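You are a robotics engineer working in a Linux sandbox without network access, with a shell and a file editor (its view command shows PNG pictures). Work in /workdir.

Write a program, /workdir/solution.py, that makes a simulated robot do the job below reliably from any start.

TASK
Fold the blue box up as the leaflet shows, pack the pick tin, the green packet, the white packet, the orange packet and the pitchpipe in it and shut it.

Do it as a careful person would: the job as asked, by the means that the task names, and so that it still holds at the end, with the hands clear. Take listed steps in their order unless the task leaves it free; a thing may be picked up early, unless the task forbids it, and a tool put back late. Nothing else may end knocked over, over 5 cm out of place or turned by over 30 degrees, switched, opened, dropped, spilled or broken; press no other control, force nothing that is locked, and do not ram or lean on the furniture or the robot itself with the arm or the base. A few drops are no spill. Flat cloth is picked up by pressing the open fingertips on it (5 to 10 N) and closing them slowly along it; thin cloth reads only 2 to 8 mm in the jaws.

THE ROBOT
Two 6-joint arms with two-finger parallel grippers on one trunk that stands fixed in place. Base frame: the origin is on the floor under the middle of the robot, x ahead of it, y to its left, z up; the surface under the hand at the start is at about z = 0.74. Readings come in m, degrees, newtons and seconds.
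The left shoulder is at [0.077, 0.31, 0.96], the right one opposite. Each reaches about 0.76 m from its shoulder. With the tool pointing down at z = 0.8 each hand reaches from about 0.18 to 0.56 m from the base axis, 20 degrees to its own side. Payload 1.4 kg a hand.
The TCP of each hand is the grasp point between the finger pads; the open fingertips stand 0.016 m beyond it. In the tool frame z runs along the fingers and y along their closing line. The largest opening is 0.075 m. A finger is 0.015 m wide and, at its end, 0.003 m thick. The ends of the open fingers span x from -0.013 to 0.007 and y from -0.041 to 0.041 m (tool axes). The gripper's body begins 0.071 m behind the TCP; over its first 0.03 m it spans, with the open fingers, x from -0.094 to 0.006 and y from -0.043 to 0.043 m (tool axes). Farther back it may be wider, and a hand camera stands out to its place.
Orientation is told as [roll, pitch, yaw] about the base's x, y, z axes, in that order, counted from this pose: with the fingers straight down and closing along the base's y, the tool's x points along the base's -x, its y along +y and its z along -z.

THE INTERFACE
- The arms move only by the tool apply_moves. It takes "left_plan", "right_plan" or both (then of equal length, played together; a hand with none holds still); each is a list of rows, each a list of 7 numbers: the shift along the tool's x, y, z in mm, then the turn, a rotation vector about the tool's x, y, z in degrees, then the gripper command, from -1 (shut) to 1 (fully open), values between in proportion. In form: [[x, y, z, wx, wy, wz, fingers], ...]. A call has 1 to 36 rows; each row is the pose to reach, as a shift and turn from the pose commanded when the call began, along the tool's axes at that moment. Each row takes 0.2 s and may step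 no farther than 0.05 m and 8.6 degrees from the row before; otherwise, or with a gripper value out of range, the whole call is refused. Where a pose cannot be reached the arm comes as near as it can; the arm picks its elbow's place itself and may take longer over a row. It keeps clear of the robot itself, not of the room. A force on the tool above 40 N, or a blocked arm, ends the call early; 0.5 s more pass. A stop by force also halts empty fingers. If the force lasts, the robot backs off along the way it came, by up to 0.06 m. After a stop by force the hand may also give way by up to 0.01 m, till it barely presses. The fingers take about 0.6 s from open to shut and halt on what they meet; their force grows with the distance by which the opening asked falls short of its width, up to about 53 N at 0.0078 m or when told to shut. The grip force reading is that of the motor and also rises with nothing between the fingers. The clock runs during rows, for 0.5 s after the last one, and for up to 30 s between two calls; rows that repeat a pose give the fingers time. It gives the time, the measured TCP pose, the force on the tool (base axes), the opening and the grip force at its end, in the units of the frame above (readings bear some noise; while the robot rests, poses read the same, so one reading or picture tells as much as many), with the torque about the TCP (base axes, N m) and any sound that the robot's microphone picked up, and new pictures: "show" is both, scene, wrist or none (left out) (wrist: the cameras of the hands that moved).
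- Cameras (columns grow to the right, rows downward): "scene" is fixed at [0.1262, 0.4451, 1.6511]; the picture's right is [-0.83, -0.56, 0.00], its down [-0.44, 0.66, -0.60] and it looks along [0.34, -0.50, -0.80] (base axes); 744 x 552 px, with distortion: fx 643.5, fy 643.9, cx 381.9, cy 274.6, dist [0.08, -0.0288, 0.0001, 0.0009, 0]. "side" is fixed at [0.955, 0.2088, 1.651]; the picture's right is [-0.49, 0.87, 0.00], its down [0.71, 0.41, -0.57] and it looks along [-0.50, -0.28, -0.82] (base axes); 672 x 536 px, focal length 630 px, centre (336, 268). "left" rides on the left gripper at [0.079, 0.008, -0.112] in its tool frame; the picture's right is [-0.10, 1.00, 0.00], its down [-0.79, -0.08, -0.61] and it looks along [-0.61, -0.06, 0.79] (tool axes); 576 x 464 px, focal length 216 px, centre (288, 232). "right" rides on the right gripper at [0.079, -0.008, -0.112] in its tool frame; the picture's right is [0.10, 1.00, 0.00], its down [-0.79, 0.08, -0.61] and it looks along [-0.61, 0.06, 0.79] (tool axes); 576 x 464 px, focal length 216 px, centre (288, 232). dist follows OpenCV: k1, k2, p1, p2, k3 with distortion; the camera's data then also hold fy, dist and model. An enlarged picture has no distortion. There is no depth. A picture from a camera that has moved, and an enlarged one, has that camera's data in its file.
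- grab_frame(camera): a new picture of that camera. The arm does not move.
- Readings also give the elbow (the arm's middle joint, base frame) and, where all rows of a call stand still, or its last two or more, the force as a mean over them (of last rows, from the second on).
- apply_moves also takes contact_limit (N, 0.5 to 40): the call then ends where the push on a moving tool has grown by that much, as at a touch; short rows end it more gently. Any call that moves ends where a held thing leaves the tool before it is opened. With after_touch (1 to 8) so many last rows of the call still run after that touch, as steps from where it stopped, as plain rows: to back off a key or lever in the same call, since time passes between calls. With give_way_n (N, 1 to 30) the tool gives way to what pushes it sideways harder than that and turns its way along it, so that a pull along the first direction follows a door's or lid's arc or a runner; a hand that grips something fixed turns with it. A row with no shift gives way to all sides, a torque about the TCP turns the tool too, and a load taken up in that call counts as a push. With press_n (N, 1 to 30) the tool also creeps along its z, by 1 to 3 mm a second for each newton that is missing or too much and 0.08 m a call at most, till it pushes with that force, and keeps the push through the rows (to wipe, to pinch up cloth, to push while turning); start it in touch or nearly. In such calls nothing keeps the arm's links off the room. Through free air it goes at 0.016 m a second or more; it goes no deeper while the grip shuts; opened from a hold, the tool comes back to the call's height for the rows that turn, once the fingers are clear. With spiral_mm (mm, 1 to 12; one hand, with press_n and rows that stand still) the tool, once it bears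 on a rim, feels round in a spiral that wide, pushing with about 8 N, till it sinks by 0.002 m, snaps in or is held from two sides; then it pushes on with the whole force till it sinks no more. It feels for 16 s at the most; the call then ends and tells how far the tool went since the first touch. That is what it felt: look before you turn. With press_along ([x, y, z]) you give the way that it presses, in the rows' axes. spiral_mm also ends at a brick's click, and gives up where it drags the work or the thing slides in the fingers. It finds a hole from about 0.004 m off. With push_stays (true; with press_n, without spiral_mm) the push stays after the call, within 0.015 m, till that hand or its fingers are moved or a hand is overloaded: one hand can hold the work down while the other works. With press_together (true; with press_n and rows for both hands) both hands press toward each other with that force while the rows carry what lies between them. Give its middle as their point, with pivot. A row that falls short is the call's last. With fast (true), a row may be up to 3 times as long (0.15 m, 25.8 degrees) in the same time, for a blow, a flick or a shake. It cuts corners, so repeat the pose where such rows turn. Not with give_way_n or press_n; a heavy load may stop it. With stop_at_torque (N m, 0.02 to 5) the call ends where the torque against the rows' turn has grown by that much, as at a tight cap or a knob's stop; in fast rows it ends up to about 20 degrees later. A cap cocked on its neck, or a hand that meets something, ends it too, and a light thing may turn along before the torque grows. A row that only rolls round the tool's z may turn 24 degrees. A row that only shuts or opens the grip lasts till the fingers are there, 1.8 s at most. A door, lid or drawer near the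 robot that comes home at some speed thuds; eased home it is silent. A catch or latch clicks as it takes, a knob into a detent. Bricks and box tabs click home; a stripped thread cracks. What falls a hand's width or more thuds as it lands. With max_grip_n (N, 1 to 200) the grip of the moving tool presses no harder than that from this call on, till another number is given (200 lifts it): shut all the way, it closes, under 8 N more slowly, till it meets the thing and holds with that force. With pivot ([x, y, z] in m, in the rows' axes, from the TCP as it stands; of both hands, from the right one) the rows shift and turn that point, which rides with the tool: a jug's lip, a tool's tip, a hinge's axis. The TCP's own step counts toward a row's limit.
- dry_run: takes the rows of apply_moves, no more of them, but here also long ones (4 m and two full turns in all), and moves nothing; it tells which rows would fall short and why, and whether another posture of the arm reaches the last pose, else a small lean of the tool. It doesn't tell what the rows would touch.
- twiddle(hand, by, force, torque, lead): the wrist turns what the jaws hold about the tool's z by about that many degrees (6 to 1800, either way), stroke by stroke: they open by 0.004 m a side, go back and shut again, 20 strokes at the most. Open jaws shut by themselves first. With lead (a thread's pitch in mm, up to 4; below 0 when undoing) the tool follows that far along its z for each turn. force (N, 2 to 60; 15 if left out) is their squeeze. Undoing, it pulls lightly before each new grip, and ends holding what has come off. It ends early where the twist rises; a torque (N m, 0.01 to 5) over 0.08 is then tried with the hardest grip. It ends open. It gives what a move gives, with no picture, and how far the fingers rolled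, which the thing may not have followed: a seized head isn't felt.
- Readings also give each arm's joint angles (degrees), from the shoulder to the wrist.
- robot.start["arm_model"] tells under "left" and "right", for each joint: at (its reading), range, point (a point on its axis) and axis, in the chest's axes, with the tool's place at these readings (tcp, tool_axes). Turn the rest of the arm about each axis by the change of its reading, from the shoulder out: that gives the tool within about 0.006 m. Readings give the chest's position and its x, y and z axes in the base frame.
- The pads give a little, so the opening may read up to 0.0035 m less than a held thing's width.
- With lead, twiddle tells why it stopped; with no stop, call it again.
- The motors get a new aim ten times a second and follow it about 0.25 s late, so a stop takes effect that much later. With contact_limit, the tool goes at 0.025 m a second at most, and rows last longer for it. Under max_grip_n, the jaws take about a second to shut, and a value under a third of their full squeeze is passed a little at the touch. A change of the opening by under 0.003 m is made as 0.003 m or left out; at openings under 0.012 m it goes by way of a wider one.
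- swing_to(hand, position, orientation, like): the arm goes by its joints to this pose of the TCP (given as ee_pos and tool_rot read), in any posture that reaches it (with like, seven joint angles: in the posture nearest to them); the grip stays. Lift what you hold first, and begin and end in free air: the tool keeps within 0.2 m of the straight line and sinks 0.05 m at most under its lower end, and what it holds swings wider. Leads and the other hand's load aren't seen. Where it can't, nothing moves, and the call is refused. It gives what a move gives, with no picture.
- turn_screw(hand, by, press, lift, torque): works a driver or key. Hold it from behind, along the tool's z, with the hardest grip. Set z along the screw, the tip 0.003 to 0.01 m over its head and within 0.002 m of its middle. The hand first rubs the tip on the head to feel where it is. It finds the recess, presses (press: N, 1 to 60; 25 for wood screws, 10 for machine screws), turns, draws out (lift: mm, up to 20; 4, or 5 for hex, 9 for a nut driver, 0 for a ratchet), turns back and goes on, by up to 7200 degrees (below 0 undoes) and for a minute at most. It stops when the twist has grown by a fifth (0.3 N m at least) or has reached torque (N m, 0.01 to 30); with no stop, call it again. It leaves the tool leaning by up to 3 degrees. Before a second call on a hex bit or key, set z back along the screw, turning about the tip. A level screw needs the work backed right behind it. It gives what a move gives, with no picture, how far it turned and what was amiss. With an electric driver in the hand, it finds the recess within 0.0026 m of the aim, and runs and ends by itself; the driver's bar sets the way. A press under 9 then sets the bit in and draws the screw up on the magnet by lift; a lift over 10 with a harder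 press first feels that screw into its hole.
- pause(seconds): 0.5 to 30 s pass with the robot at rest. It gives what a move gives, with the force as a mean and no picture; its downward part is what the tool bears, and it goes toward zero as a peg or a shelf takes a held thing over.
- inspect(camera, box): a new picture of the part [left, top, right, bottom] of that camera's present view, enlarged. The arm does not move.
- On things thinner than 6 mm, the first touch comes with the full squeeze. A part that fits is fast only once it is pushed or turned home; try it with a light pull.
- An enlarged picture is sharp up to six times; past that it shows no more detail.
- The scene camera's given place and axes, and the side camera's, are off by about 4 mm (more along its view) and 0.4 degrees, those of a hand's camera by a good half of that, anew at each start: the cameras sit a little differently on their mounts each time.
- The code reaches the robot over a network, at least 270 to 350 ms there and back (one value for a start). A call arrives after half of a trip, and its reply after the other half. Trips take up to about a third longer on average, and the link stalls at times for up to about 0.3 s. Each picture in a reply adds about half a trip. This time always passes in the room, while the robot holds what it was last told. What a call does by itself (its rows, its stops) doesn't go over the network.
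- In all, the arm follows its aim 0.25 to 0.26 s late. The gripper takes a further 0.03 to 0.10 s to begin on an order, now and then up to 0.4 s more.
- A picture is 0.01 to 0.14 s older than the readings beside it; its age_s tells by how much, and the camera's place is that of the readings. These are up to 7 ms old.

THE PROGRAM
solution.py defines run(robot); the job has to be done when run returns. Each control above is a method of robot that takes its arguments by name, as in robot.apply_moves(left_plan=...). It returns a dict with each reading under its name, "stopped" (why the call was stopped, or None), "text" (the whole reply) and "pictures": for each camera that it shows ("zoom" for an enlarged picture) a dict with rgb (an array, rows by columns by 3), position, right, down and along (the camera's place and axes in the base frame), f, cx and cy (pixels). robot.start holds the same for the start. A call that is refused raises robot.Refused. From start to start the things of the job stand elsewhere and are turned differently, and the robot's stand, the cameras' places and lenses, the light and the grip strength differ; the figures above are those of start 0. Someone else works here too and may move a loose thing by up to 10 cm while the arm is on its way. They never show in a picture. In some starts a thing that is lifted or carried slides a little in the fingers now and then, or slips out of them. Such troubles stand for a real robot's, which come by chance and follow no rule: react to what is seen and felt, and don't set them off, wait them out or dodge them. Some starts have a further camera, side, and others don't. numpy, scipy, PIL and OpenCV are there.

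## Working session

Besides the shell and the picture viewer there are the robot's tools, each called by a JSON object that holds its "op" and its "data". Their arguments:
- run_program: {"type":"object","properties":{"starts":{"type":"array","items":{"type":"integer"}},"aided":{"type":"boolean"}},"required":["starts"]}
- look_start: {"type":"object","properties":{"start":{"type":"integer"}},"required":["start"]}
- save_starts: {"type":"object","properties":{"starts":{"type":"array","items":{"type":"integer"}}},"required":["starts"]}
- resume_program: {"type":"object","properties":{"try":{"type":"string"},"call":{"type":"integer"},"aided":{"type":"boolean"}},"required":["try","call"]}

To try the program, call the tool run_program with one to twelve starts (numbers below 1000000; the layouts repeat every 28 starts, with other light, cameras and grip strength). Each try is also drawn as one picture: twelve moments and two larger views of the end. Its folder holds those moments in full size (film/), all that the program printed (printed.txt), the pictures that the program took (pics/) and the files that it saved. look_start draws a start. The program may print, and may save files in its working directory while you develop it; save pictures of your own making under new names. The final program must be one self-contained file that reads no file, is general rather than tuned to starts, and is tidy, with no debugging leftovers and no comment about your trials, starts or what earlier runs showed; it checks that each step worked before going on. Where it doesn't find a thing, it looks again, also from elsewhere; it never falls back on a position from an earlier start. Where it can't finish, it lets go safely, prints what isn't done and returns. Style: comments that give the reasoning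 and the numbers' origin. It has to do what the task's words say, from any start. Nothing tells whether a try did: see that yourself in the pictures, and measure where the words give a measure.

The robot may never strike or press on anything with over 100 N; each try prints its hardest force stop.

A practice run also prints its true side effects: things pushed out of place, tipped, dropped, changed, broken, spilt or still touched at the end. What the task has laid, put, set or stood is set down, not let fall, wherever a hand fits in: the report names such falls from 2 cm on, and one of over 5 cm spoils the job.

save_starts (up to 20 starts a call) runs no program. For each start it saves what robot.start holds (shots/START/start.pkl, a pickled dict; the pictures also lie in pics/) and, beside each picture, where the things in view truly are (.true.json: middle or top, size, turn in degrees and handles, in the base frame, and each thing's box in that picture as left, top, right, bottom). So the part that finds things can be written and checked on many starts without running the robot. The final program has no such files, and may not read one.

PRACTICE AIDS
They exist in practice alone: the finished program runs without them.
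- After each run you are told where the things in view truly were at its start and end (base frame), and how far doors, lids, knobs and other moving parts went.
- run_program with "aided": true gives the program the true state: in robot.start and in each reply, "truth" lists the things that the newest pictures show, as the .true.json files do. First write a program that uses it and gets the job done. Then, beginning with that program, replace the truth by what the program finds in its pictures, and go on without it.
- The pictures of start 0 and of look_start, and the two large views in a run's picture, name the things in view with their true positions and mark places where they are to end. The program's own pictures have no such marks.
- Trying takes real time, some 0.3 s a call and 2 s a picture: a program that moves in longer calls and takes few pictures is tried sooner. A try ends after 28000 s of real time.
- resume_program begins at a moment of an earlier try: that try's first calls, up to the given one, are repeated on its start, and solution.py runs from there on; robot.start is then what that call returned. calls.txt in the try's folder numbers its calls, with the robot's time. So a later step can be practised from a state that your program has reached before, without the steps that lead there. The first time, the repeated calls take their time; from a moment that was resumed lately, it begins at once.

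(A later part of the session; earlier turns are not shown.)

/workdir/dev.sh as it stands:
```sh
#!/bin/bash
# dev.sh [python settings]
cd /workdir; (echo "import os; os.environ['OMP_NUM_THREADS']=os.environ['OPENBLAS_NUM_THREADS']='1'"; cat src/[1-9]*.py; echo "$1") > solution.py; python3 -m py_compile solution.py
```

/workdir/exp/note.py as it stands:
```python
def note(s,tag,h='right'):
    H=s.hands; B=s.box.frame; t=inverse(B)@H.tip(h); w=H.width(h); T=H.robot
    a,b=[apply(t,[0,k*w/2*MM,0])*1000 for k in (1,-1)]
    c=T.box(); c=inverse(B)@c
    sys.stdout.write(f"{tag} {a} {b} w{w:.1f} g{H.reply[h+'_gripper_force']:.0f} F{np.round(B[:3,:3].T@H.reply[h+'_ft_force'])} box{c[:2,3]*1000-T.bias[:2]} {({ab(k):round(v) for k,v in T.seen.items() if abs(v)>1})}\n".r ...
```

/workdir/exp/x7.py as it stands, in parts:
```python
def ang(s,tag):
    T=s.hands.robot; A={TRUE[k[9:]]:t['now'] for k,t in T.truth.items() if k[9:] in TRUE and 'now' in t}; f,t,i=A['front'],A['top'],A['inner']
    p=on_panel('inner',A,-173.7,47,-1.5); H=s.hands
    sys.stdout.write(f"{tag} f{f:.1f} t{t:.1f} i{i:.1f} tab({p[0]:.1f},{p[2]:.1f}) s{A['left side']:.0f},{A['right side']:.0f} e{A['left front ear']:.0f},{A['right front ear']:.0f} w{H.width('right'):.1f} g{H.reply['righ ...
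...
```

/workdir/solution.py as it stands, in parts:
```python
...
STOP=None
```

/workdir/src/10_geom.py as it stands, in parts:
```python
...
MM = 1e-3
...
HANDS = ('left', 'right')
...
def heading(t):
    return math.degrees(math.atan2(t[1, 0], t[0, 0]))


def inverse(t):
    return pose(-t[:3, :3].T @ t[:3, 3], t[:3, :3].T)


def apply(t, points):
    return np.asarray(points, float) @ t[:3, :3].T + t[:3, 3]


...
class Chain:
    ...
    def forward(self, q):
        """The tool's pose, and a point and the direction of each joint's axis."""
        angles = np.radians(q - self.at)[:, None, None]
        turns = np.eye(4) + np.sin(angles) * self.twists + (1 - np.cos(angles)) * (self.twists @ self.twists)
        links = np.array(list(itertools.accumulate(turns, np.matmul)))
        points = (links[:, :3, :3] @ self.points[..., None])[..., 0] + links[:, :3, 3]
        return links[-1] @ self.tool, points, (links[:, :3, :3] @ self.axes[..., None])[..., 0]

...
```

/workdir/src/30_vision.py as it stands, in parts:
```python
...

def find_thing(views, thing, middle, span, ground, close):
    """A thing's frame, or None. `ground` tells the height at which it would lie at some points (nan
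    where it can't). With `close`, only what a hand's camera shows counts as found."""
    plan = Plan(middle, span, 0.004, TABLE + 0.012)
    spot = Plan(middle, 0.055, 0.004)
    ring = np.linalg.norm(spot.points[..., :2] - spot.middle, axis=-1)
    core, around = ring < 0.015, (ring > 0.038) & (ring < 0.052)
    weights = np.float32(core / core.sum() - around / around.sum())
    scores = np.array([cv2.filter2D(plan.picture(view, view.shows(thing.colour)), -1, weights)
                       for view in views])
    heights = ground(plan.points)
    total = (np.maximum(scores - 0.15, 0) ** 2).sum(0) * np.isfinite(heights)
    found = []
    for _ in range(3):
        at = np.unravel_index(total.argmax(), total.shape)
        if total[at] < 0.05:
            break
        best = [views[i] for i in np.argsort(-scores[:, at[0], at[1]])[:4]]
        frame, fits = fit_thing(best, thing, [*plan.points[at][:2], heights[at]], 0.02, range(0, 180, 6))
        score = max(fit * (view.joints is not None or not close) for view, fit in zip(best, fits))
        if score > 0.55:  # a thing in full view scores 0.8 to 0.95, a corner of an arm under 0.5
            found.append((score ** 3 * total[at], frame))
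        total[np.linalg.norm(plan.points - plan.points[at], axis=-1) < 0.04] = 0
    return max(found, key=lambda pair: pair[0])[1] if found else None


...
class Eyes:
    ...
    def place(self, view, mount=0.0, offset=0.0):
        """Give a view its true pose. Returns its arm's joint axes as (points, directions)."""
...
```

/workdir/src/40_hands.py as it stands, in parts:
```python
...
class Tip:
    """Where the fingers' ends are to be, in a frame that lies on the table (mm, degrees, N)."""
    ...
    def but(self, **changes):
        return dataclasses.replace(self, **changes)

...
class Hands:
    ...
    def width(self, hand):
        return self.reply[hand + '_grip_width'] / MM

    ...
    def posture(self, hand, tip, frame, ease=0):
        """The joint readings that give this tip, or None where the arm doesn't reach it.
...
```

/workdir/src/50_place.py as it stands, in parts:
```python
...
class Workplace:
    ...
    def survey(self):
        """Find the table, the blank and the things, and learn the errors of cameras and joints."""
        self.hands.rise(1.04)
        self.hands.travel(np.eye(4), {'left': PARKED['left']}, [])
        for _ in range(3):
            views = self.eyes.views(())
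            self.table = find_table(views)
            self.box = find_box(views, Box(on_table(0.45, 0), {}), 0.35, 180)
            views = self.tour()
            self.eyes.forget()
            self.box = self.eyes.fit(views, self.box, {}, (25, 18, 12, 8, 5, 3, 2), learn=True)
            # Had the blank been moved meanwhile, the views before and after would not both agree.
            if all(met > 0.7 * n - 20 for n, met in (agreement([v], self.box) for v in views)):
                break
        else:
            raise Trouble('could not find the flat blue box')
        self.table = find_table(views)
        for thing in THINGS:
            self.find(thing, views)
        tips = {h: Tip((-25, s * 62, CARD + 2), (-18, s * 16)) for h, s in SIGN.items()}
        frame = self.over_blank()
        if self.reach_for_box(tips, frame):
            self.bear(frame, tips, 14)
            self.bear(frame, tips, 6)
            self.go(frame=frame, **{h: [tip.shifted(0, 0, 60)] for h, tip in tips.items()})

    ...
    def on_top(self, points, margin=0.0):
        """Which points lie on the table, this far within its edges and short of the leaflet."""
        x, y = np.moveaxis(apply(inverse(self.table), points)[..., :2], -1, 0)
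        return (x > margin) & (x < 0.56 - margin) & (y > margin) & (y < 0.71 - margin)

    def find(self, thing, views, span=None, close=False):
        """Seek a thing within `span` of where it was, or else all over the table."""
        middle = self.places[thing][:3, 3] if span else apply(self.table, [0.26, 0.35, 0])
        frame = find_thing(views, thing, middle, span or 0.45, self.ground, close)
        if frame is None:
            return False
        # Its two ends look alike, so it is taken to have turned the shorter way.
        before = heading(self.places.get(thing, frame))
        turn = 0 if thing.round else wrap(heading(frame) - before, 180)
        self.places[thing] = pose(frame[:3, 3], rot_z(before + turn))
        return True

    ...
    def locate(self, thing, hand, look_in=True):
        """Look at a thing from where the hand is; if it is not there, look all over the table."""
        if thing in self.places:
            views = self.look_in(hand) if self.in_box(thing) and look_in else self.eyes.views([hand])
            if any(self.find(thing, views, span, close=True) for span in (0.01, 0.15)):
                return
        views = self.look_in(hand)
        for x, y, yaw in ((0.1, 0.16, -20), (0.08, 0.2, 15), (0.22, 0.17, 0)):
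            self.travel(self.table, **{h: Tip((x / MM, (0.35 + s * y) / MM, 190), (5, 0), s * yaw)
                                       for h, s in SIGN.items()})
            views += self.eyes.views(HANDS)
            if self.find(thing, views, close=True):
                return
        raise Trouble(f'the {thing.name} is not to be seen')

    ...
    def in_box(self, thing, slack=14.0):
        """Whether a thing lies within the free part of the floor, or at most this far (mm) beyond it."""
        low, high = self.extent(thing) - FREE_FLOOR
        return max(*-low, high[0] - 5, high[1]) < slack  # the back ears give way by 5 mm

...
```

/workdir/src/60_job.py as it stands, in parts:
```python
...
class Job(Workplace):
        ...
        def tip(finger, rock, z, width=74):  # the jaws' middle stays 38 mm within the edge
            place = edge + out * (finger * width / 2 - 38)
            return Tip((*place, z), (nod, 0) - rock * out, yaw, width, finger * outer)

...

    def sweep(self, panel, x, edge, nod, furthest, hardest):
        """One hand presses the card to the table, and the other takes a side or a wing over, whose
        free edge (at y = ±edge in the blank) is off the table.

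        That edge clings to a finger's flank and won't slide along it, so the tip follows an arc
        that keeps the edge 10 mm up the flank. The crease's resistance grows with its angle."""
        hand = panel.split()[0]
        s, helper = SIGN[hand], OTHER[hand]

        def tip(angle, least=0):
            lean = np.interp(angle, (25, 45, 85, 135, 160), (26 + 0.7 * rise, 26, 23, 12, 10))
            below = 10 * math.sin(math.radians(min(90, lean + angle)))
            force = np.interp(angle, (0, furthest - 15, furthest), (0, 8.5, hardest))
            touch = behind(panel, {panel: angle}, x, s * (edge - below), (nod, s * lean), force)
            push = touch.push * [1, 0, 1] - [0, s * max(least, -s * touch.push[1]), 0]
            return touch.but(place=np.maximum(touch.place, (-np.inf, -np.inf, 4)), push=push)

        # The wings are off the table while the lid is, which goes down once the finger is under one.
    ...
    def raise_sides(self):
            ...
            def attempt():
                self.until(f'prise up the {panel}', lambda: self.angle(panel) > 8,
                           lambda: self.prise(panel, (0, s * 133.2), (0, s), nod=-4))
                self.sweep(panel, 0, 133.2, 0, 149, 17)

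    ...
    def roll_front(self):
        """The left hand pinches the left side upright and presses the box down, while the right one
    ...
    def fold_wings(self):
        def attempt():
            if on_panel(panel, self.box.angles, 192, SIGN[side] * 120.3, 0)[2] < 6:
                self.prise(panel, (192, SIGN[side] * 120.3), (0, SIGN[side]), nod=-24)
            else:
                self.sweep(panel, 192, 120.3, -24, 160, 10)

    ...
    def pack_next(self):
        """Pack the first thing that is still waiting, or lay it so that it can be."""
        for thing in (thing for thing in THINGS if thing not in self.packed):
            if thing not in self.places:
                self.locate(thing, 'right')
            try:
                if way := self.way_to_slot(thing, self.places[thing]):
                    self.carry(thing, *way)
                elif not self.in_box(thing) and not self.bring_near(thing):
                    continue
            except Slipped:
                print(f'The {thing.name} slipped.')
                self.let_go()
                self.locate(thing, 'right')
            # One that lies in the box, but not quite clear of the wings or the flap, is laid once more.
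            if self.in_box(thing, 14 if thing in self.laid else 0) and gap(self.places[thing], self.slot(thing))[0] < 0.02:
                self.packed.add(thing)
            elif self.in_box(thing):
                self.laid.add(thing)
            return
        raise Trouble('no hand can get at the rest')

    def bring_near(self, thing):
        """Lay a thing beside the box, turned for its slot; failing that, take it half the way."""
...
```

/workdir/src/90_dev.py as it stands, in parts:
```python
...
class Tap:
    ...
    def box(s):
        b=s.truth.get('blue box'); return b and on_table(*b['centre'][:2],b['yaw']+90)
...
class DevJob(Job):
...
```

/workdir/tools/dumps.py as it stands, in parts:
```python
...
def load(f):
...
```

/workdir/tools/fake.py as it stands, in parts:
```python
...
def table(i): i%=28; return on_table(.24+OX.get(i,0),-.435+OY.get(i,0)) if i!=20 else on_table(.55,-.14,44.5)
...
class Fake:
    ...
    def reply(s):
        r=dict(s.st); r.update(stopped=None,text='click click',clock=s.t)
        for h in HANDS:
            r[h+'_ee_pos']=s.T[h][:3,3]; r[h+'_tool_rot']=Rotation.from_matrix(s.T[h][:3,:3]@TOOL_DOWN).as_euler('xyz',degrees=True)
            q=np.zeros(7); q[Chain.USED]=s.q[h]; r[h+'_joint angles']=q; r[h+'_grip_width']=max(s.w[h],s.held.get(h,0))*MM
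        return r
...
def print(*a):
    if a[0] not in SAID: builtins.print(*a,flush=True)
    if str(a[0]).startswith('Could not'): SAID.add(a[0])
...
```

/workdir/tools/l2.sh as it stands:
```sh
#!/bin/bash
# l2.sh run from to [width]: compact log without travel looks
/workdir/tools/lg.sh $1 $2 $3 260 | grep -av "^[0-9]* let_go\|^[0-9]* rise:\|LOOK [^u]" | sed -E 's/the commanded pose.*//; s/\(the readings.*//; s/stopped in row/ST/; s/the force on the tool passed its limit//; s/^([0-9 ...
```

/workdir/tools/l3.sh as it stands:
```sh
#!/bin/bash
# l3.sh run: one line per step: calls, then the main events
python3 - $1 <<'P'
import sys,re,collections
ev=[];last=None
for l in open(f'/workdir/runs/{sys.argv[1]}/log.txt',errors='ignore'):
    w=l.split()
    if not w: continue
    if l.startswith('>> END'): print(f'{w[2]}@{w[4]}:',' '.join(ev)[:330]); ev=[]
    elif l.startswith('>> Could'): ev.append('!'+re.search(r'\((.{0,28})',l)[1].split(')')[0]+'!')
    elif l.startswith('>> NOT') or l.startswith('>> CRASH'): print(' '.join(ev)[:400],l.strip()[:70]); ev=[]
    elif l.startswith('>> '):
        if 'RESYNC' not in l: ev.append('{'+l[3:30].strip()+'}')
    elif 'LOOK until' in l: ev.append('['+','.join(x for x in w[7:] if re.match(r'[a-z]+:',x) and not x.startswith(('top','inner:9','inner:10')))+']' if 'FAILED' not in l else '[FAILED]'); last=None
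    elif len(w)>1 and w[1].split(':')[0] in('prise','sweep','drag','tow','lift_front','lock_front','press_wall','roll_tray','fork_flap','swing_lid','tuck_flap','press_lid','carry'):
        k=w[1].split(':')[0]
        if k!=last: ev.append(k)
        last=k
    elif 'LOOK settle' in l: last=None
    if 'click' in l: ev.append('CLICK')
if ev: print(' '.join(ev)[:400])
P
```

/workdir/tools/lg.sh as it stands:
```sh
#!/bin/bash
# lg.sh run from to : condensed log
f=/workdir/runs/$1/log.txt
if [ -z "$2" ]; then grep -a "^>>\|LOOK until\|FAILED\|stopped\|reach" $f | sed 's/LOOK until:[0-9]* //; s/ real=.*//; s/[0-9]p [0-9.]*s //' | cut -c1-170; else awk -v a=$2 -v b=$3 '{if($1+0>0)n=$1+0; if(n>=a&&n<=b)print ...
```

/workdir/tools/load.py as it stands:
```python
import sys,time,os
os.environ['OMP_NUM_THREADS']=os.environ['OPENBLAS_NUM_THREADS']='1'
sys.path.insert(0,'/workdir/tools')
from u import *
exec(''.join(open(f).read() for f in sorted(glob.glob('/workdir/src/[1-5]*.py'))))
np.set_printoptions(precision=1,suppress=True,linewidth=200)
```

```bash
cd /workdir; python3 - <<'E'
import sys; sys.path.insert(0,'tools'); from sub import sub
sub('30_vision.py',[
("def find_thing(views, thing, middle, span, ground, close):","def find_thing(views, thing, middle, span, ground, close, least):"),
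("""    where it can't). With `close`, only what a hand's camera shows counts as found.\"\"\"""","""    where it can't). It has to score `least`: with `close`, in the view of a hand's camera.\"\"\""""),
("    for _ in range(3):\n        at = np.unravel_index(total.argmax(), total.shape)","    for _ in range(5 if span > 0.2 else 3):\n        at = np.unravel_index(total.argmax(), total.shape)"),
("        if score > 0.55:  # a thing in full view scores 0.8 to 0.95, a corner of an arm under 0.5\n","        if score > least:\n"),
])
sub('50_place.py',[
("(x < 0.56 - margin)","(x < 0.52 - margin)"),
(('    def find(self, thing','        if frame is None:\n            return False'),'''    def find(self, thing, views, span=None, close=False, least=0.55):
        """Seek a thing within `span` of where it was, or else all over the table. In full view it
        scores 0.83 to 0.95; a corner of an arm scores under 0.5, one of the leaflet up to 0.77."""
        middle = self.places[thing][:3, 3] if span else apply(self.table, [0.26, 0.35, 0])
        frame = find_thing(views, thing, middle, span or 0.45, self.ground, close, least)
'''),
("            self.find(thing, views)\n","            self.find(thing, views, least=0.8)\n"),
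("        for x, y, yaw in ((0.1, 0.16, -20), (0.08, 0.2, 15), (0.22, 0.17, 0)):","        for x, y, yaw, least in ((0.1, 0.16, -20, 0.8), (0.08, 0.2, 15, 0.8), (0.22, 0.17, 0, 0.6)):"),
("            if self.find(thing, views, close=True):","            if self.find(thing, views, close=True, least=least):"),
])
sub('60_job.py',[
("""                elif not self.in_box(thing) and not self.bring_near(thing):
                    continue
""","""                elif not self.in_box(thing) and not self.bring_near(thing):
                    del self.places[thing]  # something else may have been taken for it
                    continue
"""),
])
E
for n in 2 12; do echo == $n; tools/l3.sh 085_start$n; done; for n in 0 14 16; do echo == $n; tools/l3.sh 085_start$n | grep -a '!\|{'; done
```

```text
== 2
survey@24: {NOSIDE}
lay_out@131: carry drag drag drag drag drag []
raise_sides@177: prise [ls:21(20)] sweep [ls:84(85),lfe:-17(-17),lbe:-19(-17)] prise [rs:17(19)] sweep [rs:83(84),rfe:-13(-13),rbe:-14(-13)]
turn_ears@233: [ls:79(79),lfe:91(92)] [ls:85(86),lbe:95(94)] [rs:79(79),rfe:90(91)] [rs:84(84),rbe:95(93)]
build_front@256: lift_front lock_front CLICK [front:89(90),ls:90(90),rs:89(88)]
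crease_back@267: roll_tray [floor:0(0),back:33(33)]
fold_flap@283: fork_flap [back:6(33),flap:50(51)]
fold_wings@335: sweep [lw:30(30)] sweep !stopped in row 27 (left hand! [lw:102(102)] tow sweep [rw:92(93)]
pack@438: carry [] carry [] carry [] carry [] carry [] carry []
shut@467: swing_lid tuck_flap press_lid [back:88(87),lid:93(94),flap:70(86),lfe:99(90)]
travel_alone@468: 
== 12
survey@34: 
lay_out@173: carry drag drag carry drag drag drag []
raise_sides@227: prise [ls:21(21)] sweep [ls:84(84),lfe:-13(-13),lbe:-14(-13)] prise [rs:18(18)] sweep [rs:83(83),rfe:-11(-11),rbe:-11(-11)]
turn_ears@291: [ls:80(80),lfe:89(90)] [ls:84(85),lbe:90(89)] [rs:79(80),rfe:89(89)] [rs:83(84),rbe:93(92)]
build_front@316: lift_front lock_front CLICK [front:89(90),ls:89(89),rs:90(90)]
crease_back@329: roll_tray [floor:0(0),back:38(37)]
fold_flap@347: fork_flap [back:7(6),flap:53(53)]
fold_wings@414: sweep !stopped in row 11 (left hand! [lw:2(0)] sweep [lw:57(56)] sweep [lw:98(98)] tow sweep [rw:91(92)]
pack@545: carry [] carry [] carry [] carry [] carry [] carry [] carry []
shut@577: swing_lid tuck_flap press_lid [back:87(88),lid:93(91),flap:67(89),lfe:98(90)]
travel_alone@578: 
== 0
survey@30: {NOSIDE}
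fold_wings@206: sweep [lw:94(95)] sweep {refound 84 pitch:(2,-0)0} [rw:93(94)]
== 14
shut@497: swing_lid !the lid has not come along! [back:14(14),lid:1(0),flap:55(55)] swing_lid tuck_flap press_lid [back:87(87),lid:93(93),flap:68(87)]
== 16
```

```bash
cd /workdir; tools/l2.sh 085_start2 283 322 200; echo; tools/l2.sh 085_start12 347 395 200; grep -a "stopped" runs/085_start2/log.txt | cut -c1-150
```

```text
283 L 620/568 e(-4,1)-0.8 s(-1,-3)1 back:6(33) flap:50(51)
>> END fold_flap call 283 t=500
284:1597 r(188,-14,79)w0F(4,2,-1) box(-4,1,1)-1/0 
285:1597 l(190,144,76)w0F(-2,0,1) r(188,-13,80)w0F(3,1,-1) box(-4,1,1)-1/0 back:6 
289:1599 l(190,141,29)w0F(0,0,1) r(189,-13,17)w0F(-2,0,2) box(-4,0,2)-0/0 
290:1602 l(189,115,4)w0F(-2,5,4) r(185,-9,5)w0F(-3,-4,9) box(-4,-3,12)-1/8 lw:9 rw:2 
291:1604 l(191,107,2)w0F(-1,17,14) r(184,-11,-1)w0F(-6,-9,27) box(-4,-3,11)-1/8 
292:1604 l(191,107,2)w0F(0,17,13) r(184,-11,-1)w0F(-6,-8,27) box(-4,-3,11)-1/8 
293:1606 l(190,115,74)w0F(0,1,-2) r(184,-10,-1)w0F(-8,-9,27) box(-4,-3,11)-1/8 lw:30 
294:1608 l(190,115,74)w0F(0,0,-1) r(190,-11,85)w0F(-1,0,-3) box(-5,-3,1)-1/0 back:8 
297 L 367/356 e(-4,-0)-1.5 s(-2,-4)0 lw:30(30)
298:1597 l(189,142,72)w0F(6,-2,-2) r(187,-11,81)w0F(4,1,-1) box(-4,-0,1)-1/0 
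>> 299 RESYNC left confirm_aim:1015
303:1599 l(193,136,36)w0F(-1,0,2) r(187,-12,20)w0F(1,0,1) box(-4,0,2)-1/0 
304:1602 l(191,104,15)w0F(-5,3,0) r(184,-8,4)w0F(-1,-2,7) box(-5,-2,13)-0/9 lw:46 
305:1604 l(200,53,13)w0F(-30,18,4) r(185,-6,5)w0F(-1,-1,3) box(-5,-2,13)-0/9 lw:172 ST 27 (left hand):  at 40 N 
>> Could not fold the left wing (ST 27 (left hand):  at 40 N 
314 L 468/454 e(-6,2)-0.6 s(-34,-7)3 lw:102(102)
315:1418 r(1,-91,73)w44F(3,1,-1) box(-6,2,1)-1/0 
318:1474 r(-0,-87,19)w2F(0,-1,0) box(-4,-1,2)-1/0 
319:1476 r(1,-87,18)w2F(0,0,1) box(-3,-0,2)-1/0 
320:1477 r(2,-89,71)w44F(-1,2,-2) box(-3,-0,1)-1/0 

347 L 719/683 e(26,2)0.5 s(1,-1)1 back:7(6) flap:53(53)
>> END fold_flap call 347 t=562
348:1597 l(189,140,76)w0F(-1,1,2) r(187,-11,80)w0F(5,1,-1) box(26,2,1)0/0 
353:1599 l(188,139,28)w0F(0,0,1) r(187,-11,17)w0F(2,1,1) box(26,2,2)1/1 
354:1602 l(190,120,6)w0F(2,-1,1) r(186,-11,16)w0F(-2,0,0) box(25,-6,5)-0/2 back:8 ST 11 (left hand):  at 40 N 
>> Could not fold the left wing (ST 11 (left hand):  at 40 N 
361 L 621/605 e(26,2)1.2 s(-2,-12)-1 lw:2(0)
362:1597 l(192,140,77)w0F(-1,-1,2) r(192,-11,83)w0F(0,0,2) box(26,2,1)1/0 
367:1599 l(191,139,30)w0F(-2,0,2) r(193,-12,21)w0F(-1,0,2) box(26,2,2)1/0 
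368:1602 l(190,112,4)w0F(0,3,1) r(190,-9,7)w0F(-1,-4,8) box(26,-2,15)1/9 lw:11 rw:2 
369:1604 l(187,75,3)w0F(-2,9,8) r(188,-10,0)w0F(-4,-7,22) box(25,-1,13)1/9 lw:102 
370:1606 l(192,112,77)w0F(-1,-1,-3) r(188,-10,0)w0F(-4,-6,23) box(25,-1,13)1/9 lw:56 
371:1608 r(192,-12,87)w0F(0,1,-3) box(24,-1,1)1/0 
375 L 516/492 e(26,2)0.8 s(-4,-16)-1 lw:57(56)
376:1597 l(190,129,90)w0F(7,-3,0) r(192,-12,82)w0F(2,1,-1) box(26,2,1)1/0 
>> 377 RESYNC left confirm_aim:1015
382:1599 l(192,127,50)w0F(0,0,1) r(192,-12,23)w0F(0,0,2) box(26,3,2)1/0 
383:1602 l(191,93,29)w0F(-5,2,0) r(189,-7,5)w0F(-2,-3,5) box(24,-4,14)2/10 lw:70 back:10 
384:1604 l(192,52,10)w0F(3,0,4) r(187,-9,0)w0F(-4,-4,22) box(24,-4,14)2/10 lw:172 
385:1606 l(192,112,82)w0F(6,-2,-1) r(187,-9,0)w0F(-4,-5,22) box(24,-4,14)2/10 lw:98 
386:1608 r(192,-12,86)w0F(1,0,-3) box(23,-3,1)2/0 
390 L 513/484 e(26,2)0.8 s(-6,-22)0 lw:98(98)
391:1418 r(1,-89,73)w43F(4,1,-1) box(26,2,1)1/0 
395:1474 r(0,-86,19)w2F(0,-1,0) box(25,1,2)2/0 
246 lock_front:1734 l(9,86,5)w2F(-3,2,3) r(-63,-48,11)w16F(0,0,0) box(0,1,2)-1/0 inner:106 top:70 stopped in row 6 (right hand): the held thing left t
277 fork_flap:1822 l(-29,18,7)w60F(3,-2,8) r(253,-34,39)w8F(0,0,0) box(-4,1,1)-1/0 flap:88 lid:-1 stopped in row 8 (right hand): the held thing left t
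305 sweep:1604 l(200,53,13)w0F(-30,18,4) r(185,-6,5)w0F(-1,-1,3) box(-5,-2,13)-0/9 lw:172 stopped in row 27 (left hand): the force on the tool passed 
>> Could not fold the left wing (stopped in row 27 (left hand): the force on the tool passed its limit at 40 N (the readings are from after the stop);
308 rise:1001 l(173,66,11)w16F(-23,15,4) r(184,-5,59)w16F(1,0,1) box(-30,2,13)4/9 lw:172 stopped in row 5 (left hand): the force on the tool passed it
309 rise:1001 l(175,64,12)w16F(-9,7,4) box(-29,2,13)4/9 stopped in row 2 (left hand): the force on the tool passed its limit at 40 N (the readings are
```

```bash
cd /workdir; cat > /tmp/a.py <<'E'
exec(open('/workdir/tools/dumps.py').read())
np.set_printoptions(suppress=True,precision=0,linewidth=200)
for f in ('085_start2/look297','085_start12/look361','085_start12/look375','085_start8/look247','085_start11/look249'):
    d,W,views=load(f'/workdir/runs/{f}.pkl'); H=W.hands; print(f,W.box.frame[:2,3]*1000,heading(W.box.frame),H.offset['left'],H.chain['left'].low,H.chain['left'].high)
    for p,l in (((190,140,76),(-24,36)),((190,140,30),(-24,36)),((192,110,4),(-24,36)),((192,90,28),(-24,24)),((192,52,10),(-24,10))):
        q=H.posture('left',Tip(p,l),W.box.frame,12); t,pts,ax=H.chain['left'].forward(q); J=np.c_[np.cross(ax,t[:3,3]-pts),ax*0.15]
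        print('   ',p,q,H.posture('left',Tip(p,l),W.box.frame) is not None,f'{np.linalg.svd(J)[1][-1]:.3f}')
E
python3 /tmp/a.py; sed -n '/^class Chain/,$p' src/10_geom.py
```

```text
085_start2/look297 [ 367. -109.] -4.532988162499972 [-0.  0. -0.  2.  3.  0.] [-148.  -88.   12.  -88.    2. -118.] [173. 118. 175.  88. 178. 118.]
    (190, 140, 76) [20. 54. 71. 17. 63. 31.] True 0.044
    (190, 140, 30) [20. 59. 73. 10. 63. 31.] True 0.045
    (192, 110, 4) [23. 64. 68.  8. 65. 34.] True 0.044
    (192, 90, 28) [29. 66. 54. 26. 77. 32.] True 0.035
    (192, 52, 10) [36. 74. 39. 33. 92. 33.] False 0.023
085_start12/look361 [347. -97.] -6.165141041036278 [ 1. -0.  1.  1.  1. -3.] [-148.  -88.   12.  -88.    2. -118.] [173. 118. 175.  88. 178. 118.]
    (190, 140, 76) [19. 51. 75. 16. 64. 32.] True 0.046
    (190, 140, 30) [19. 56. 77.  9. 64. 32.] True 0.047
    (192, 110, 4) [22. 62. 74.  6. 66. 35.] True 0.047
    (192, 90, 28) [27. 62. 62. 23. 78. 33.] True 0.040
    (192, 52, 10) [35. 78. 29. 45. 93. 34.] True 0.015
085_start12/look375 [ 345. -101.] -5.828854080362825 [ 1. -0.  1.  1.  1. -3.] [-148.  -88.   12.  -88.    2. -118.] [173. 118. 175.  88. 178. 118.]
    (190, 140, 76) [19. 51. 76. 15. 64. 33.] True 0.047
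    (190, 140, 30) [19. 56. 78.  9. 64. 33.] True 0.048
    (192, 110, 4) [22. 61. 75.  6. 66. 36.] True 0.047
    (192, 90, 28) [28. 61. 63. 22. 79. 34.] True 0.041
    (192, 52, 10) [35. 78. 30. 45. 93. 35.] True 0.015
085_start8/look247 [ 351. -133.] -5.0863458624625855 [-1.  1. -1.  1.  2. -0.] [-148.  -88.   12.  -88.    2. -118.] [173. 118. 175.  88. 178. 118.]
    (190, 140, 76) [24. 52. 73. 16. 66. 34.] True 0.045
    (190, 140, 30) [24. 57. 75.  9. 66. 34.] True 0.047
    (192, 110, 4) [27. 63. 70.  7. 68. 37.] True 0.046
    (192, 90, 28) [32. 65. 55. 26. 80. 35.] True 0.035
    (192, 52, 10) [39. 76. 36. 36. 94. 36.] False 0.021
085_start11/look249 [ 349. -108.] -4.189077250894975 [-1.  0. -0.  2.  3.  0.] [-148.  -88.   12.  -88.    2. -118.] [173. 118. 175.  88. 178. 118.]
    (190, 140, 76) [21. 49. 79. 13. 64. 32.] True 0.048
    (190, 140, 30) [21. 55. 81.  6. 64. 32.] True 0.049
    (192, 110, 4) [24. 60. 77.  4. 66. 34.] True 0.049
    (192, 90, 28) [30. 60. 64. 21. 78. 32.] True 0.042
    (192, 52, 10) [37. 80. 25. 47. 92. 33.] True 0.011
class Chain:
    """One arm's kinematics, from robot.start['arm_model'] (its third joint is a dummy)."""
    USED = [0, 1, 3, 4, 5, 6]

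    def __init__(self, start, hand):
        model = start['arm_model'][hand]
        chest = pose(start['chest position'], np.array(start['chest axes']).T)
        self.at = np.array(model['at'])[self.USED]
        self.low, self.high = np.array(model['range'])[self.USED].T
        self.low[2] = 12  # with its elbow straighter than this, an arm no longer gives way to a touch
        self.points = apply(chest, np.array(model['point'])[self.USED])
        self.axes = unit(np.array(model['axis'])[self.USED] @ chest[:3, :3].T)
        axes = Rotation.from_matrix(np.array(model['tool_axes']).T).as_matrix()
        self.tool = chest @ pose(model['tcp'], axes)
        # A joint's motion is the exponential of its twist, which Rodrigues' formula gives.
        self.twists = np.zeros((6, 4, 4))
        self.twists[:, :3, :3] = np.cross(np.eye(3), self.axes[:, None])
        self.twists[:, :3, 3] = np.cross(self.points, self.axes)

    def forward(self, q):
        """The tool's pose, and a point and the direction of each joint's axis."""
        angles = np.radians(q - self.at)[:, None, None]
        turns = np.eye(4) + np.sin(angles) * self.twists + (1 - np.cos(angles)) * (self.twists @ self.twists)
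        links = np.array(list(itertools.accumulate(turns, np.matmul)))
        points = (links[:, :3, :3] @ self.points[..., None])[..., 0] + links[:, :3, 3]
        return links[-1] @ self.tool, points, (links[:, :3, :3] @ self.axes[..., None])[..., 0]

    def guess(self, goal):
        """A posture near the one for this pose: the arm turned toward it, the wrist rolled."""
        toward = goal[:3, 3] - 0.2 * goal[:3, 2] - self.points[0]
        swing = math.degrees(math.atan2(toward[1], toward[0]))
        yaw = math.degrees(math.atan2(-goal[0, 1], goal[1, 1]))
        mirror = np.sign(self.axes[0, 2])  # the left arm counts these two joints the other way
        return np.array([mirror * swing, 35, 110, 10, 90, mirror * np.clip(wrap(swing - yaw), -110, 110)])

    def solve(self, goal, q, margin=2.0):
        """Joint angles for a pose by damped least squares, and whether they reach it."""
        q = np.array(q, float)
        for _ in range(20):
            t, points, axes = self.forward(q)
            turn = np.radians(vec_rot(goal[:3, :3] @ t[:3, :3].T))
            error = np.r_[goal[:3, 3] - t[:3, 3], 0.2 * turn]
            if np.linalg.norm(error) < 1e-4:
                return q, True
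            jac = np.vstack([np.cross(axes, t[:3, 3] - points).T, 0.2 * axes.T])
            step = np.degrees(np.linalg.solve(jac.T @ jac + 1e-5 * np.eye(6), jac.T @ error))
            step *= min(1.0, 25 / np.abs(step).max())
            q = np.clip(q + step, self.low + margin, self.high - margin)
        return q, False
```

```bash
cd /workdir; python3 - <<'E'
import glob,re
for f in sorted(glob.glob('runs/08[015]_*/log.txt')):
    L=open(f,errors='ignore').read().split('\n')
    try: a=[i for i,l in enumerate(L) if 'END fold_flap' in l][0]
    except IndexError: continue
    b=([i for i,l in enumerate(L) if 'END fold_wings' in l]+[len(L)])[0]
    print(f[5:-8],re.search(r'back:\S+',L[a-1])[0]); 
    seen=set()
    for i in range(a,b):
        if 'LOOK sweep' in L[i]:
            side='l' if re.search(r'l\(1\d\d,1[2-9]\d',L[i+1]) else 'r'
            if side in seen: continue
            seen.add(side); e=re.search(r'e\(\S+',L[i])[0]
            res=next((re.search(r'[lr]w:\S+',l)[0] for l in L[i:b] if 'LOOK until' in l),'')
            print('  ',e,re.sub(r'^\d+ \S+ |w0','',L[i+2])[:95],'=>',res)
E
```

```text
081_start13 back:11(36)
   e(0,5)-0.9 l(190,110,7)F(2,2,-4) r(190,-7,7)F(-6,-4,8) box(-0,-1,23)-1/14 lw:11 rw:3 back:14  => lw:97(97)
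   e(0,6)-1.4 l(189,6,9)F(-8,7,8) r(191,-108,6)F(5,-3,-5) box(1,12,26)-1/15 rw:11  => rw:89(90)
081_start7 back:9(8)
   e(0,-2)-0.9 l(191,111,6)F(-7,5,-1) r(190,-8,7)F(-1,-4,7) box(0,-8,18)-1/11 lw:10 rw:2 back:11  => lw:95(95)
   e(-0,-0)-0.3 l(189,6,9)F(4,0,7) r(192,-111,5)F(0,-1,-5) box(1,3,20)-0/12 rw:14  => rw:91(92)
085_start0 back:7(34)
   e(-1,-1)0.3 l(191,113,6)F(0,2,-2) r(190,-9,6)F(-2,-3,8) box(-1,-5,13)-1/8 lw:10 rw:2 back:8  => lw:94(95)
   e(-0,0)0.1 l(189,7,7)F(-3,4,7) r(191,-110,5)F(-3,-1,-1) box(-2,6,16)0/9 rw:9  => rw:93(94)
085_start11 back:10(36)
   e(1,-5)-0.5 l(190,112,5)F(1,2,-1) r(190,-7,6)F(-3,-5,8) box(1,-10,18)-1/12 lw:12 rw:2 back:12  => lw:98(98)
   e(0,-3)-0.7 l(189,8,9)F(-3,6,8) r(192,-109,6)F(-1,-2,-3) box(1,-1,21)-1/12 rw:12  => rw:92(93)
085_start12 back:7(6)
   e(26,2)0.6 l(190,120,6)F(2,-1,1) r(186,-11,16)F(-2,0,0) box(25,-6,5)-0/2 back:8 stopped in row 11 (left ha => lw:2(0)
   e(26,2)1.4 l(189,7,7)F(-3,4,8) r(191,-111,5)F(0,-2,-2) box(26,7,16)0/10 rw:11  => rw:91(92)
085_start14 back:10(11)
   e(-0,3)1.1 l(191,111,7)F(2,2,-3) r(191,-7,7)F(-5,-4,8) box(0,0,21)1/13 lw:12 rw:2 back:13  => lw:94(95)
   e(-1,4)0.7 l(188,6,9)F(-7,6,9) r(191,-108,6)F(-1,-1,-3) box(0,9,24)1/14 rw:11  => rw:89(90)
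085_start16 back:8(8)
   e(-1,1)0.8 l(193,112,6)F(2,2,-3) r(189,-7,6)F(-6,-4,8) box(1,-2,16)1/10 lw:10 rw:2 back:10  => lw:96(96)
   e(-0,2)1.1 l(190,7,7)F(-8,8,9) r(191,-109,5)F(4,-2,-4) box(-1,6,19)1/11 rw:11  => rw:91(92)
085_start2 back:6(33)
   e(-4,0)-0.5 l(189,115,4)F(-2,5,4) r(185,-9,5)F(-3,-4,9) box(-4,-3,12)-1/8 lw:9 rw:2  => lw:30(30)
   e(-3,2)-1.4 l(189,6,8)F(4,0,6) r(191,-110,5)F(5,-2,-6) box(-5,7,15)-1/9 rw:12  => rw:92(93)
085_start8 back:7(38)
   e(2,-0)-0.9 l(189,112,4)F(5,1,0) r(190,-8,5)F(-4,-3,8) box(-1,-7,14)-2/10 lw:12 rw:2 back:10  => lw:21(20)
   e(2,0)-1.6 l(190,5,9)F(-7,8,7) r(190,-109,5)F(4,-4,-5) box(1,5,19)-2/11 rw:10  => rw:90(90)
```

```bash
cd /workdir; python3 - <<'E'
import sys; sys.path.insert(0,'tools'); from sub import sub
sub('60_job.py',[
("""            lean = np.interp(angle, (25, 45, 85, 135, 160), (26 + 0.7 * rise, 26, 23, 12, 10))
""","""            lean = np.interp(angle, (25, 45, 85, 135), (26 + 0.7 * rise, 26, 23, last_lean))
"""),
("def sweep(self, panel, x, edge, nod, furthest, hardest):","def sweep(self, panel, x, edge, nod, last_lean, furthest, hardest):"),
("self.sweep(panel, 0, 133.2, 0, 149, 17)","self.sweep(panel, 0, 133.2, 0, 11, 149, 17)"),
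("self.sweep(panel, 192, 120.3, -24, 160, 10)","self.sweep(panel, 188, 120.3, -26, 22, 160, 10)"),
("""            return touch.but(place=np.maximum(touch.place, (-np.inf, -np.inf, 4)), push=push)
""","""            # Pushed along the table, a leaning finger would dig into it, so it lifts off early.
            x_, y, z = touch.place
            return touch.but(place=(x_, y, max(z, 5 if rise else 4) + 4 * (rise > 0) * (now + 5 < angle < 70)), push=push)
"""),
])
E
cat > exp/x8.py <<'E'
def exp(s):
    go=s.go
    def g(**k):
        r=k.get('right')
        if r and len(r)==9 and k.get('step')==9:
            go(step=9,right=r[:6]); ang(s,'6'); note(s,'')
            for j in (6,7,8):
                for f in (.34,.67,1):
                    a,b=r[j-1],r[j]; t=b.but(place=np.add(a.place,f*np.subtract(b.place,a.place)),width=a.width+f*(b.width-a.width),push=np.add(a.push,f*np.subtract(b.push,a.push)))
                    try: go(step=9,right=[t])
                    except Trouble as e: sys.stdout.write(str(e)[:60]+'\n'); s.eyes.views(HANDS); ang(s,'stop'); note(s,''); raise KeyError
                    s.eyes.views(['right']); ang(s,f'{j}/{f}'); note(s,str(np.round(t.place)))
            raise KeyError
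        go(**k)
    s.go=g
    try: s.roll_front()
    except KeyError: pass
DevJob.exp=exp; DevJob.steps=lambda s:[s.exp]*20; STOP='exp'
E
grep -n "^def ang" -A4 exp/x7.py >/dev/null; sed -n 1,4p exp/x7.py > exp/ang.py; ./dev.sh "$(cat exp/note.py exp/ang.py exp/x8.py)"; cat runs/085_start5/printed.txt | head
```

```text
NOT DONE build_front: could not lock the front wall
```

{"op": "resume_program", "data": {"try": "085_start5", "call": 161, "aided": true}}

```text
start 5: the program ran to its end; ended at 344 s after 38 calls; force stops 0; side effects: spares box is still touched; spares box front is still touched; spares box inner is still touched; spares box left side is still touched; picture: runs/086_start5/film.png
truly, at the start (base frame, m): blue box middle [0.445, -0.033, 0.741], turned -89.0 degrees; pick tin middle [0.483, 0.184, 0.748], turned -4.0 degrees; blue box inside top [0.447, -0.033, 0.743], turned -89.0 degrees; green packet middle [0.613, 0.202, 0.749], turned -117.0 degrees; white packet middle [0.4, 0.199, 0.748], turned -169.0 degrees; orange packet middle [0.45, -0.349, 0.75], turned -139.0 degrees; pitchpipe middle [0.604, -0.327, 0.748], turned 1.0 degrees; hand brush middle [0.405, 0.385, 0.889], turned -88.0 degrees; blue box right front ear middle [0.35, -0.145, 0.741], turned to -0.0 degrees (shut 90.0, open 0.0); sponge middle [0.402, 0.675, 0.866]; blue box inner wall middle [0.296, -0.037, 0.741], turned to 0.0 degrees (shut 90.0, open 0.0); blue box wall top middle [0.323, -0.036, 0.741], turned to -0.0 degrees (shut 90.0, open 0.0); blue box front wall middle [0.35, -0.035, 0.741], turned to -0.0 degrees (shut 90.0, open 0.0); blue box right side middle [0.448, -0.143, 0.741], turned to 0.0 degrees (shut 90.0, open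 0.0); sanding block middle [0.485, 0.675, 0.865], turned -84.0 degrees; maple blank middle [0.574, 0.57, 0.862], turned -90.0 degrees
truly, at the end (base frame, m): blue box middle [0.435, -0.076, 0.741], turned -86.0 degrees; pick tin middle [0.483, 0.184, 0.748], turned -4.0 degrees; blue box inside top [0.437, -0.076, 0.743], turned -86.0 degrees; green packet middle [0.613, 0.202, 0.749], turned -117.0 degrees; white packet middle [0.4, 0.199, 0.748], turned -169.0 degrees; orange packet middle [0.45, -0.349, 0.75], turned -139.0 degrees; pitchpipe middle [0.604, -0.327, 0.748], turned 1.0 degrees; blue box left side middle [0.43, 0.011, 0.765], turned to 89.9 degrees (shut 90.0, open 0.0); blue box right front ear middle [0.371, -0.137, 0.764], turned to 90.2 degrees (shut 90.0, open 0.0); blue box inner wall middle [0.385, -0.079, 0.769], turned to 44.4 degrees (shut 90.0, open 0.0); blue box wall top middle [0.367, -0.08, 0.788], turned to 97.6 degrees (shut 90.0, open 0.0); blue box front wall middle [0.364, -0.08, 0.765], turned to 90.0 degrees (shut 90.0, open 0.0); blue box right side middle [0.441, -0.162, 0.765], turned to 91.1 degrees (shut 90.0, open 0.0); blue box left back ear middle [0.5, -0.012, 0.765], turned to 90.1 degrees (shut 90.0, open 0.0); blue box left front ear middle [0.364, -0.023, 0.765], turned to 89.6 degrees (shut 90.0, open 0.0); blue box back wall middle [0.53, -0.07, 0.741], turned to 0.1 degrees (shut 90.0, open 0.0)
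truly, parts that move: blue box right front ear turns from 90 (shut) to 0 (open) degrees: -0 at the start, -32.5 to 160.1 on the way, 90.2 at the end; blue box inner wall turns from 90 (shut) to 0 (open) degrees: 0 at the start, 0 to 44.4 on the way, 44.4 at the end; blue box wall top turns from 90 (shut) to 0 (open) degrees: -0 at the start, -0 to 97.6 on the way, 97.6 at the end; blue box front wall turns from 90 (shut) to 0 (open) degrees: -0 at the start, -0 to 91.3 on the way, 90 at the end; blue box right side turns from 90 (shut) to 0 (open) degrees: 0 at the start, -0.1 to 147.9 on the way, 91.1 at the end; blue box left front ear turns from 90 (shut) to 0 (open) degrees: -0 at the start, -37.1 to 160.9 on the way, 89.6 at the end; blue box left side turns from 90 (shut) to 0 (open) degrees: 0 at the start, -0.1 to 149.1 on the way, 89.9 at the end; blue box left back ear turns from 90 (shut) to 0 (open) degrees: 0 at the start, -37 to 159.3 on the way, 90.1 at the end
.9] [-49.2 -54.4 52.8] w66.0 g0 F[-6. -2. 20.] box[4.9 0.2] {'ls': 89, 'lfe': 109, 'lbe': 90, 'rs': 85, 'rbe': 91, 'rfe': 102, 'inner': 16, 'top': 69, 'front': 91}
6/0.34 f91.0 t84.2 i10.9 tab(-15.9,44.0) s89,89 e102,102 w66.0 g0 
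[-42. -50. 50.] [-114.9 -52.9  45.6] [-49.1 -54.  50. ] w66.0 g0 F[-4. -1. 16.] box[4.9 0.2] {'ls': 89, 'lfe': 102, 'lbe': 90, 'rs': 89, 'rbe': 91, 'rfe': 102, 'inner': 11, 'top': 84, 'front': 91}
6/0.67 f91.1 t85.9 i10.9 tab(-16.0,42.3) s90,90 e102,102 w66.0 g0 
[-42. -50. 48.] [-115.2 -52.6  44.6] [-49.3 -53.7 48.8] w66.0 g0 F[-5. -2. 23.] box[4.9 0.2] {'ls': 89, 'lfe': 102, 'lbe': 90, 'rs': 89, 'rbe': 91, 'rfe': 102, 'inner': 11, 'top': 85, 'front': 91}
6/1 f91.1 t87.8 i10.9 tab(-16.2,40.5) s90,90 e101,102 w66.0 g0 
[-42. -50. 46.] [-115.9 -52.4  42.7] [-50.1 -53.4 47. ] w66.0 g0 F[-5. -2. 26.] box[4.9 0.2] {'ls': 89, 'lfe': 102, 'lbe': 90, 'rs': 89, 'rbe': 91, 'rfe': 102, 'inner': 11, 'top': 87, 'front': 91}
7/0.34 f91.0 t89.8 i11.1 tab(-16.6,38.5) s91,91 e100,102 w60.8 g0 
[-42. -50. 42.] [-111.5 -53.4  41.9] [-50.7 -54.8 43.9] w60.8 g0 F[-6. -2. 26.] box[5. 1.2] {'ls': 91, 'lfe': 102, 'lbe': 90, 'rs': 91, 'rbe': 91, 'rfe': 102, 'inner': 11, 'top': 89, 'front': 91}
7/0.67 f91.0 t91.9 i14.0 tab(-17.7,34.2) s91,92 e99,100 w56.2 g0 
[-42. -50. 38.] [-107.3 -53.7  40.4] [-51.1 -54.9 42.1] w56.2 g0 F[-7. -2. 31.] box[5. 1.2] {'ls': 91, 'lfe': 100, 'lbe': 90, 'rs': 91, 'rbe': 91, 'rfe': 101, 'inner': 13, 'top': 91, 'front': 91}
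7/1 f90.4 t97.6 i33.6 tab(-28.3,15.5) s90,91 e92,93 w52.4 g0 
[-42. -50. 34.] [-96.3 -51.2 36.6] [-44. -52.3 39.3] w52.4 g0 F[-2. -0. 22.] box[5. 1.2] {'ls': 91, 'lfe': 92, 'lbe': 90, 'rs': 91, 'rbe': 91, 'rfe': 93, 'inner': 34, 'top': 98, 'front': 91}
8/0.34 f90.2 t97.5 i34.7 tab(-29.0,15.1) s90,91 e91,92 w44.8 g1 
[-44. -50. 30.] [-85.5 -48.3 29. ] [-40.7 -48.8 30.1] w44.8 g1 F[-1. -0. 5.] box[4. 1.3] {'ls': 91, 'lfe': 92, 'lbe': 90, 'rs': 91, 'rbe': 91, 'rfe': 93, 'inner': 34, 'top': 98, 'front': 91}
8/0.67 f90.1 t97.5 i39.5 tab(-31.8,12.3) s90,91 e91,91 w37.8 g1 
[-46. -50. 26.] [-79.5 -47.5 25.6] [-41.7 -47.5 26.5] w37.8 g1 F[-0. -1. 6.] box[3. 1.3] {'ls': 91, 'lfe': 91, 'lbe': 90, 'rs': 91, 'rbe': 91, 'rfe': 91, 'inner': 40, 'top': 98, 'front': 91}
8/1 f90.0 t97.6 i44.4 tab(-35.1,9.6) s90,91 e90,90 w30.0 g0 
[-47. -50. 21.] [-72.8 -47.6 22.6] [-42.8 -47.8 23.2] w30.0 g0 F[-1. -1. 5.] box[2. 1.4] {'ls': 91, 'lfe': 91, 'lbe': 90, 'rs': 91, 'rbe': 91, 'rfe': 91, 'inner': 44, 'top': 98, 'front': 91}
done
```

```bash
cd /workdir; head -c 600 runs/086_start5/printed.txt; cat > exp/x8.py <<'E'
def exp(s):
    go=s.go
    def g(**k):
        r=k.get('right')
        if r and len(r)==9 and k.get('step')==9:
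            s.eyes.views(['right']); ang(s,'0')
            for j in range(6):
                for f in (.5,1) if j else (1,):
                    a,b=r[j-1],r[j]; t=b.but(place=np.add(a.place,f*np.subtract(b.place,a.place)),width=a.width+f*(b.width-a.width),push=np.add(a.push,f*np.subtract(b.push,a.push)))
                    go(step=9,right=[t]); s.eyes.views(['right']); H=s.hands; p=apply(inverse(s.box.frame)@H.tip('right'),[0,-H.width('right')/2*MM,0])*1000; c=(inverse(s.box.frame)@H.robot.box())[0,3]*1000-H.robot.bias[0]
                    ang(s,f"{j}/{f} {np.round(t.place[::2])} {np.round(p[::2])} b{c:.0f} F{np.round(H.reply['right_ft_force'][::2])}")
            raise KeyError
        go(**k)
    s.go=g
    try: s.roll_front()
    except KeyError: pass
DevJob.exp=exp; DevJob.steps=lambda s:[s.exp]*20; STOP='exp'
E
./dev.sh "$(cat exp/note.py exp/ang.py exp/x8.py)"
```

```text
6 f91.3 t68.9 i15.5 tab(-15.9,54.5) s89,85 e109,102 w66.0 g0 
 [-115.1 -53.3  48.9] [-49.2 -54.4 52.8] w66.0 g0 F[-6. -2. 20.] box[4.9 0.2] {'ls': 89, 'lfe': 109, 'lbe': 90, 'rs': 85, 'rbe': 91, 'rfe': 102, 'inner': 16, 'top': 69, 'front': 91}
6/0.34 f91.0 t84.2 i10.9 tab(-15.9,44.0) s89,89 e102,102 w66.0 g0 
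[-42. -50. 50.] [-114.9 -52.9  45.6] [-49.1 -54.  50. ] w66.0 g0 F[-4. -1. 16.] box[4.9 0.2] {'ls': 89, 'lfe': 102, 'lbe': 90, 'rs': 89, 'rbe': 91, 'rfe': 102, 'inner': 11, 'top': 84, 'front': 91}
6/0.67 f91.1 t85.9 i10.9 tab(-16.0,42.3) s90,90 e102,102 w66.0 g0 
[-42. -50. 48.] [-115.2 -
```

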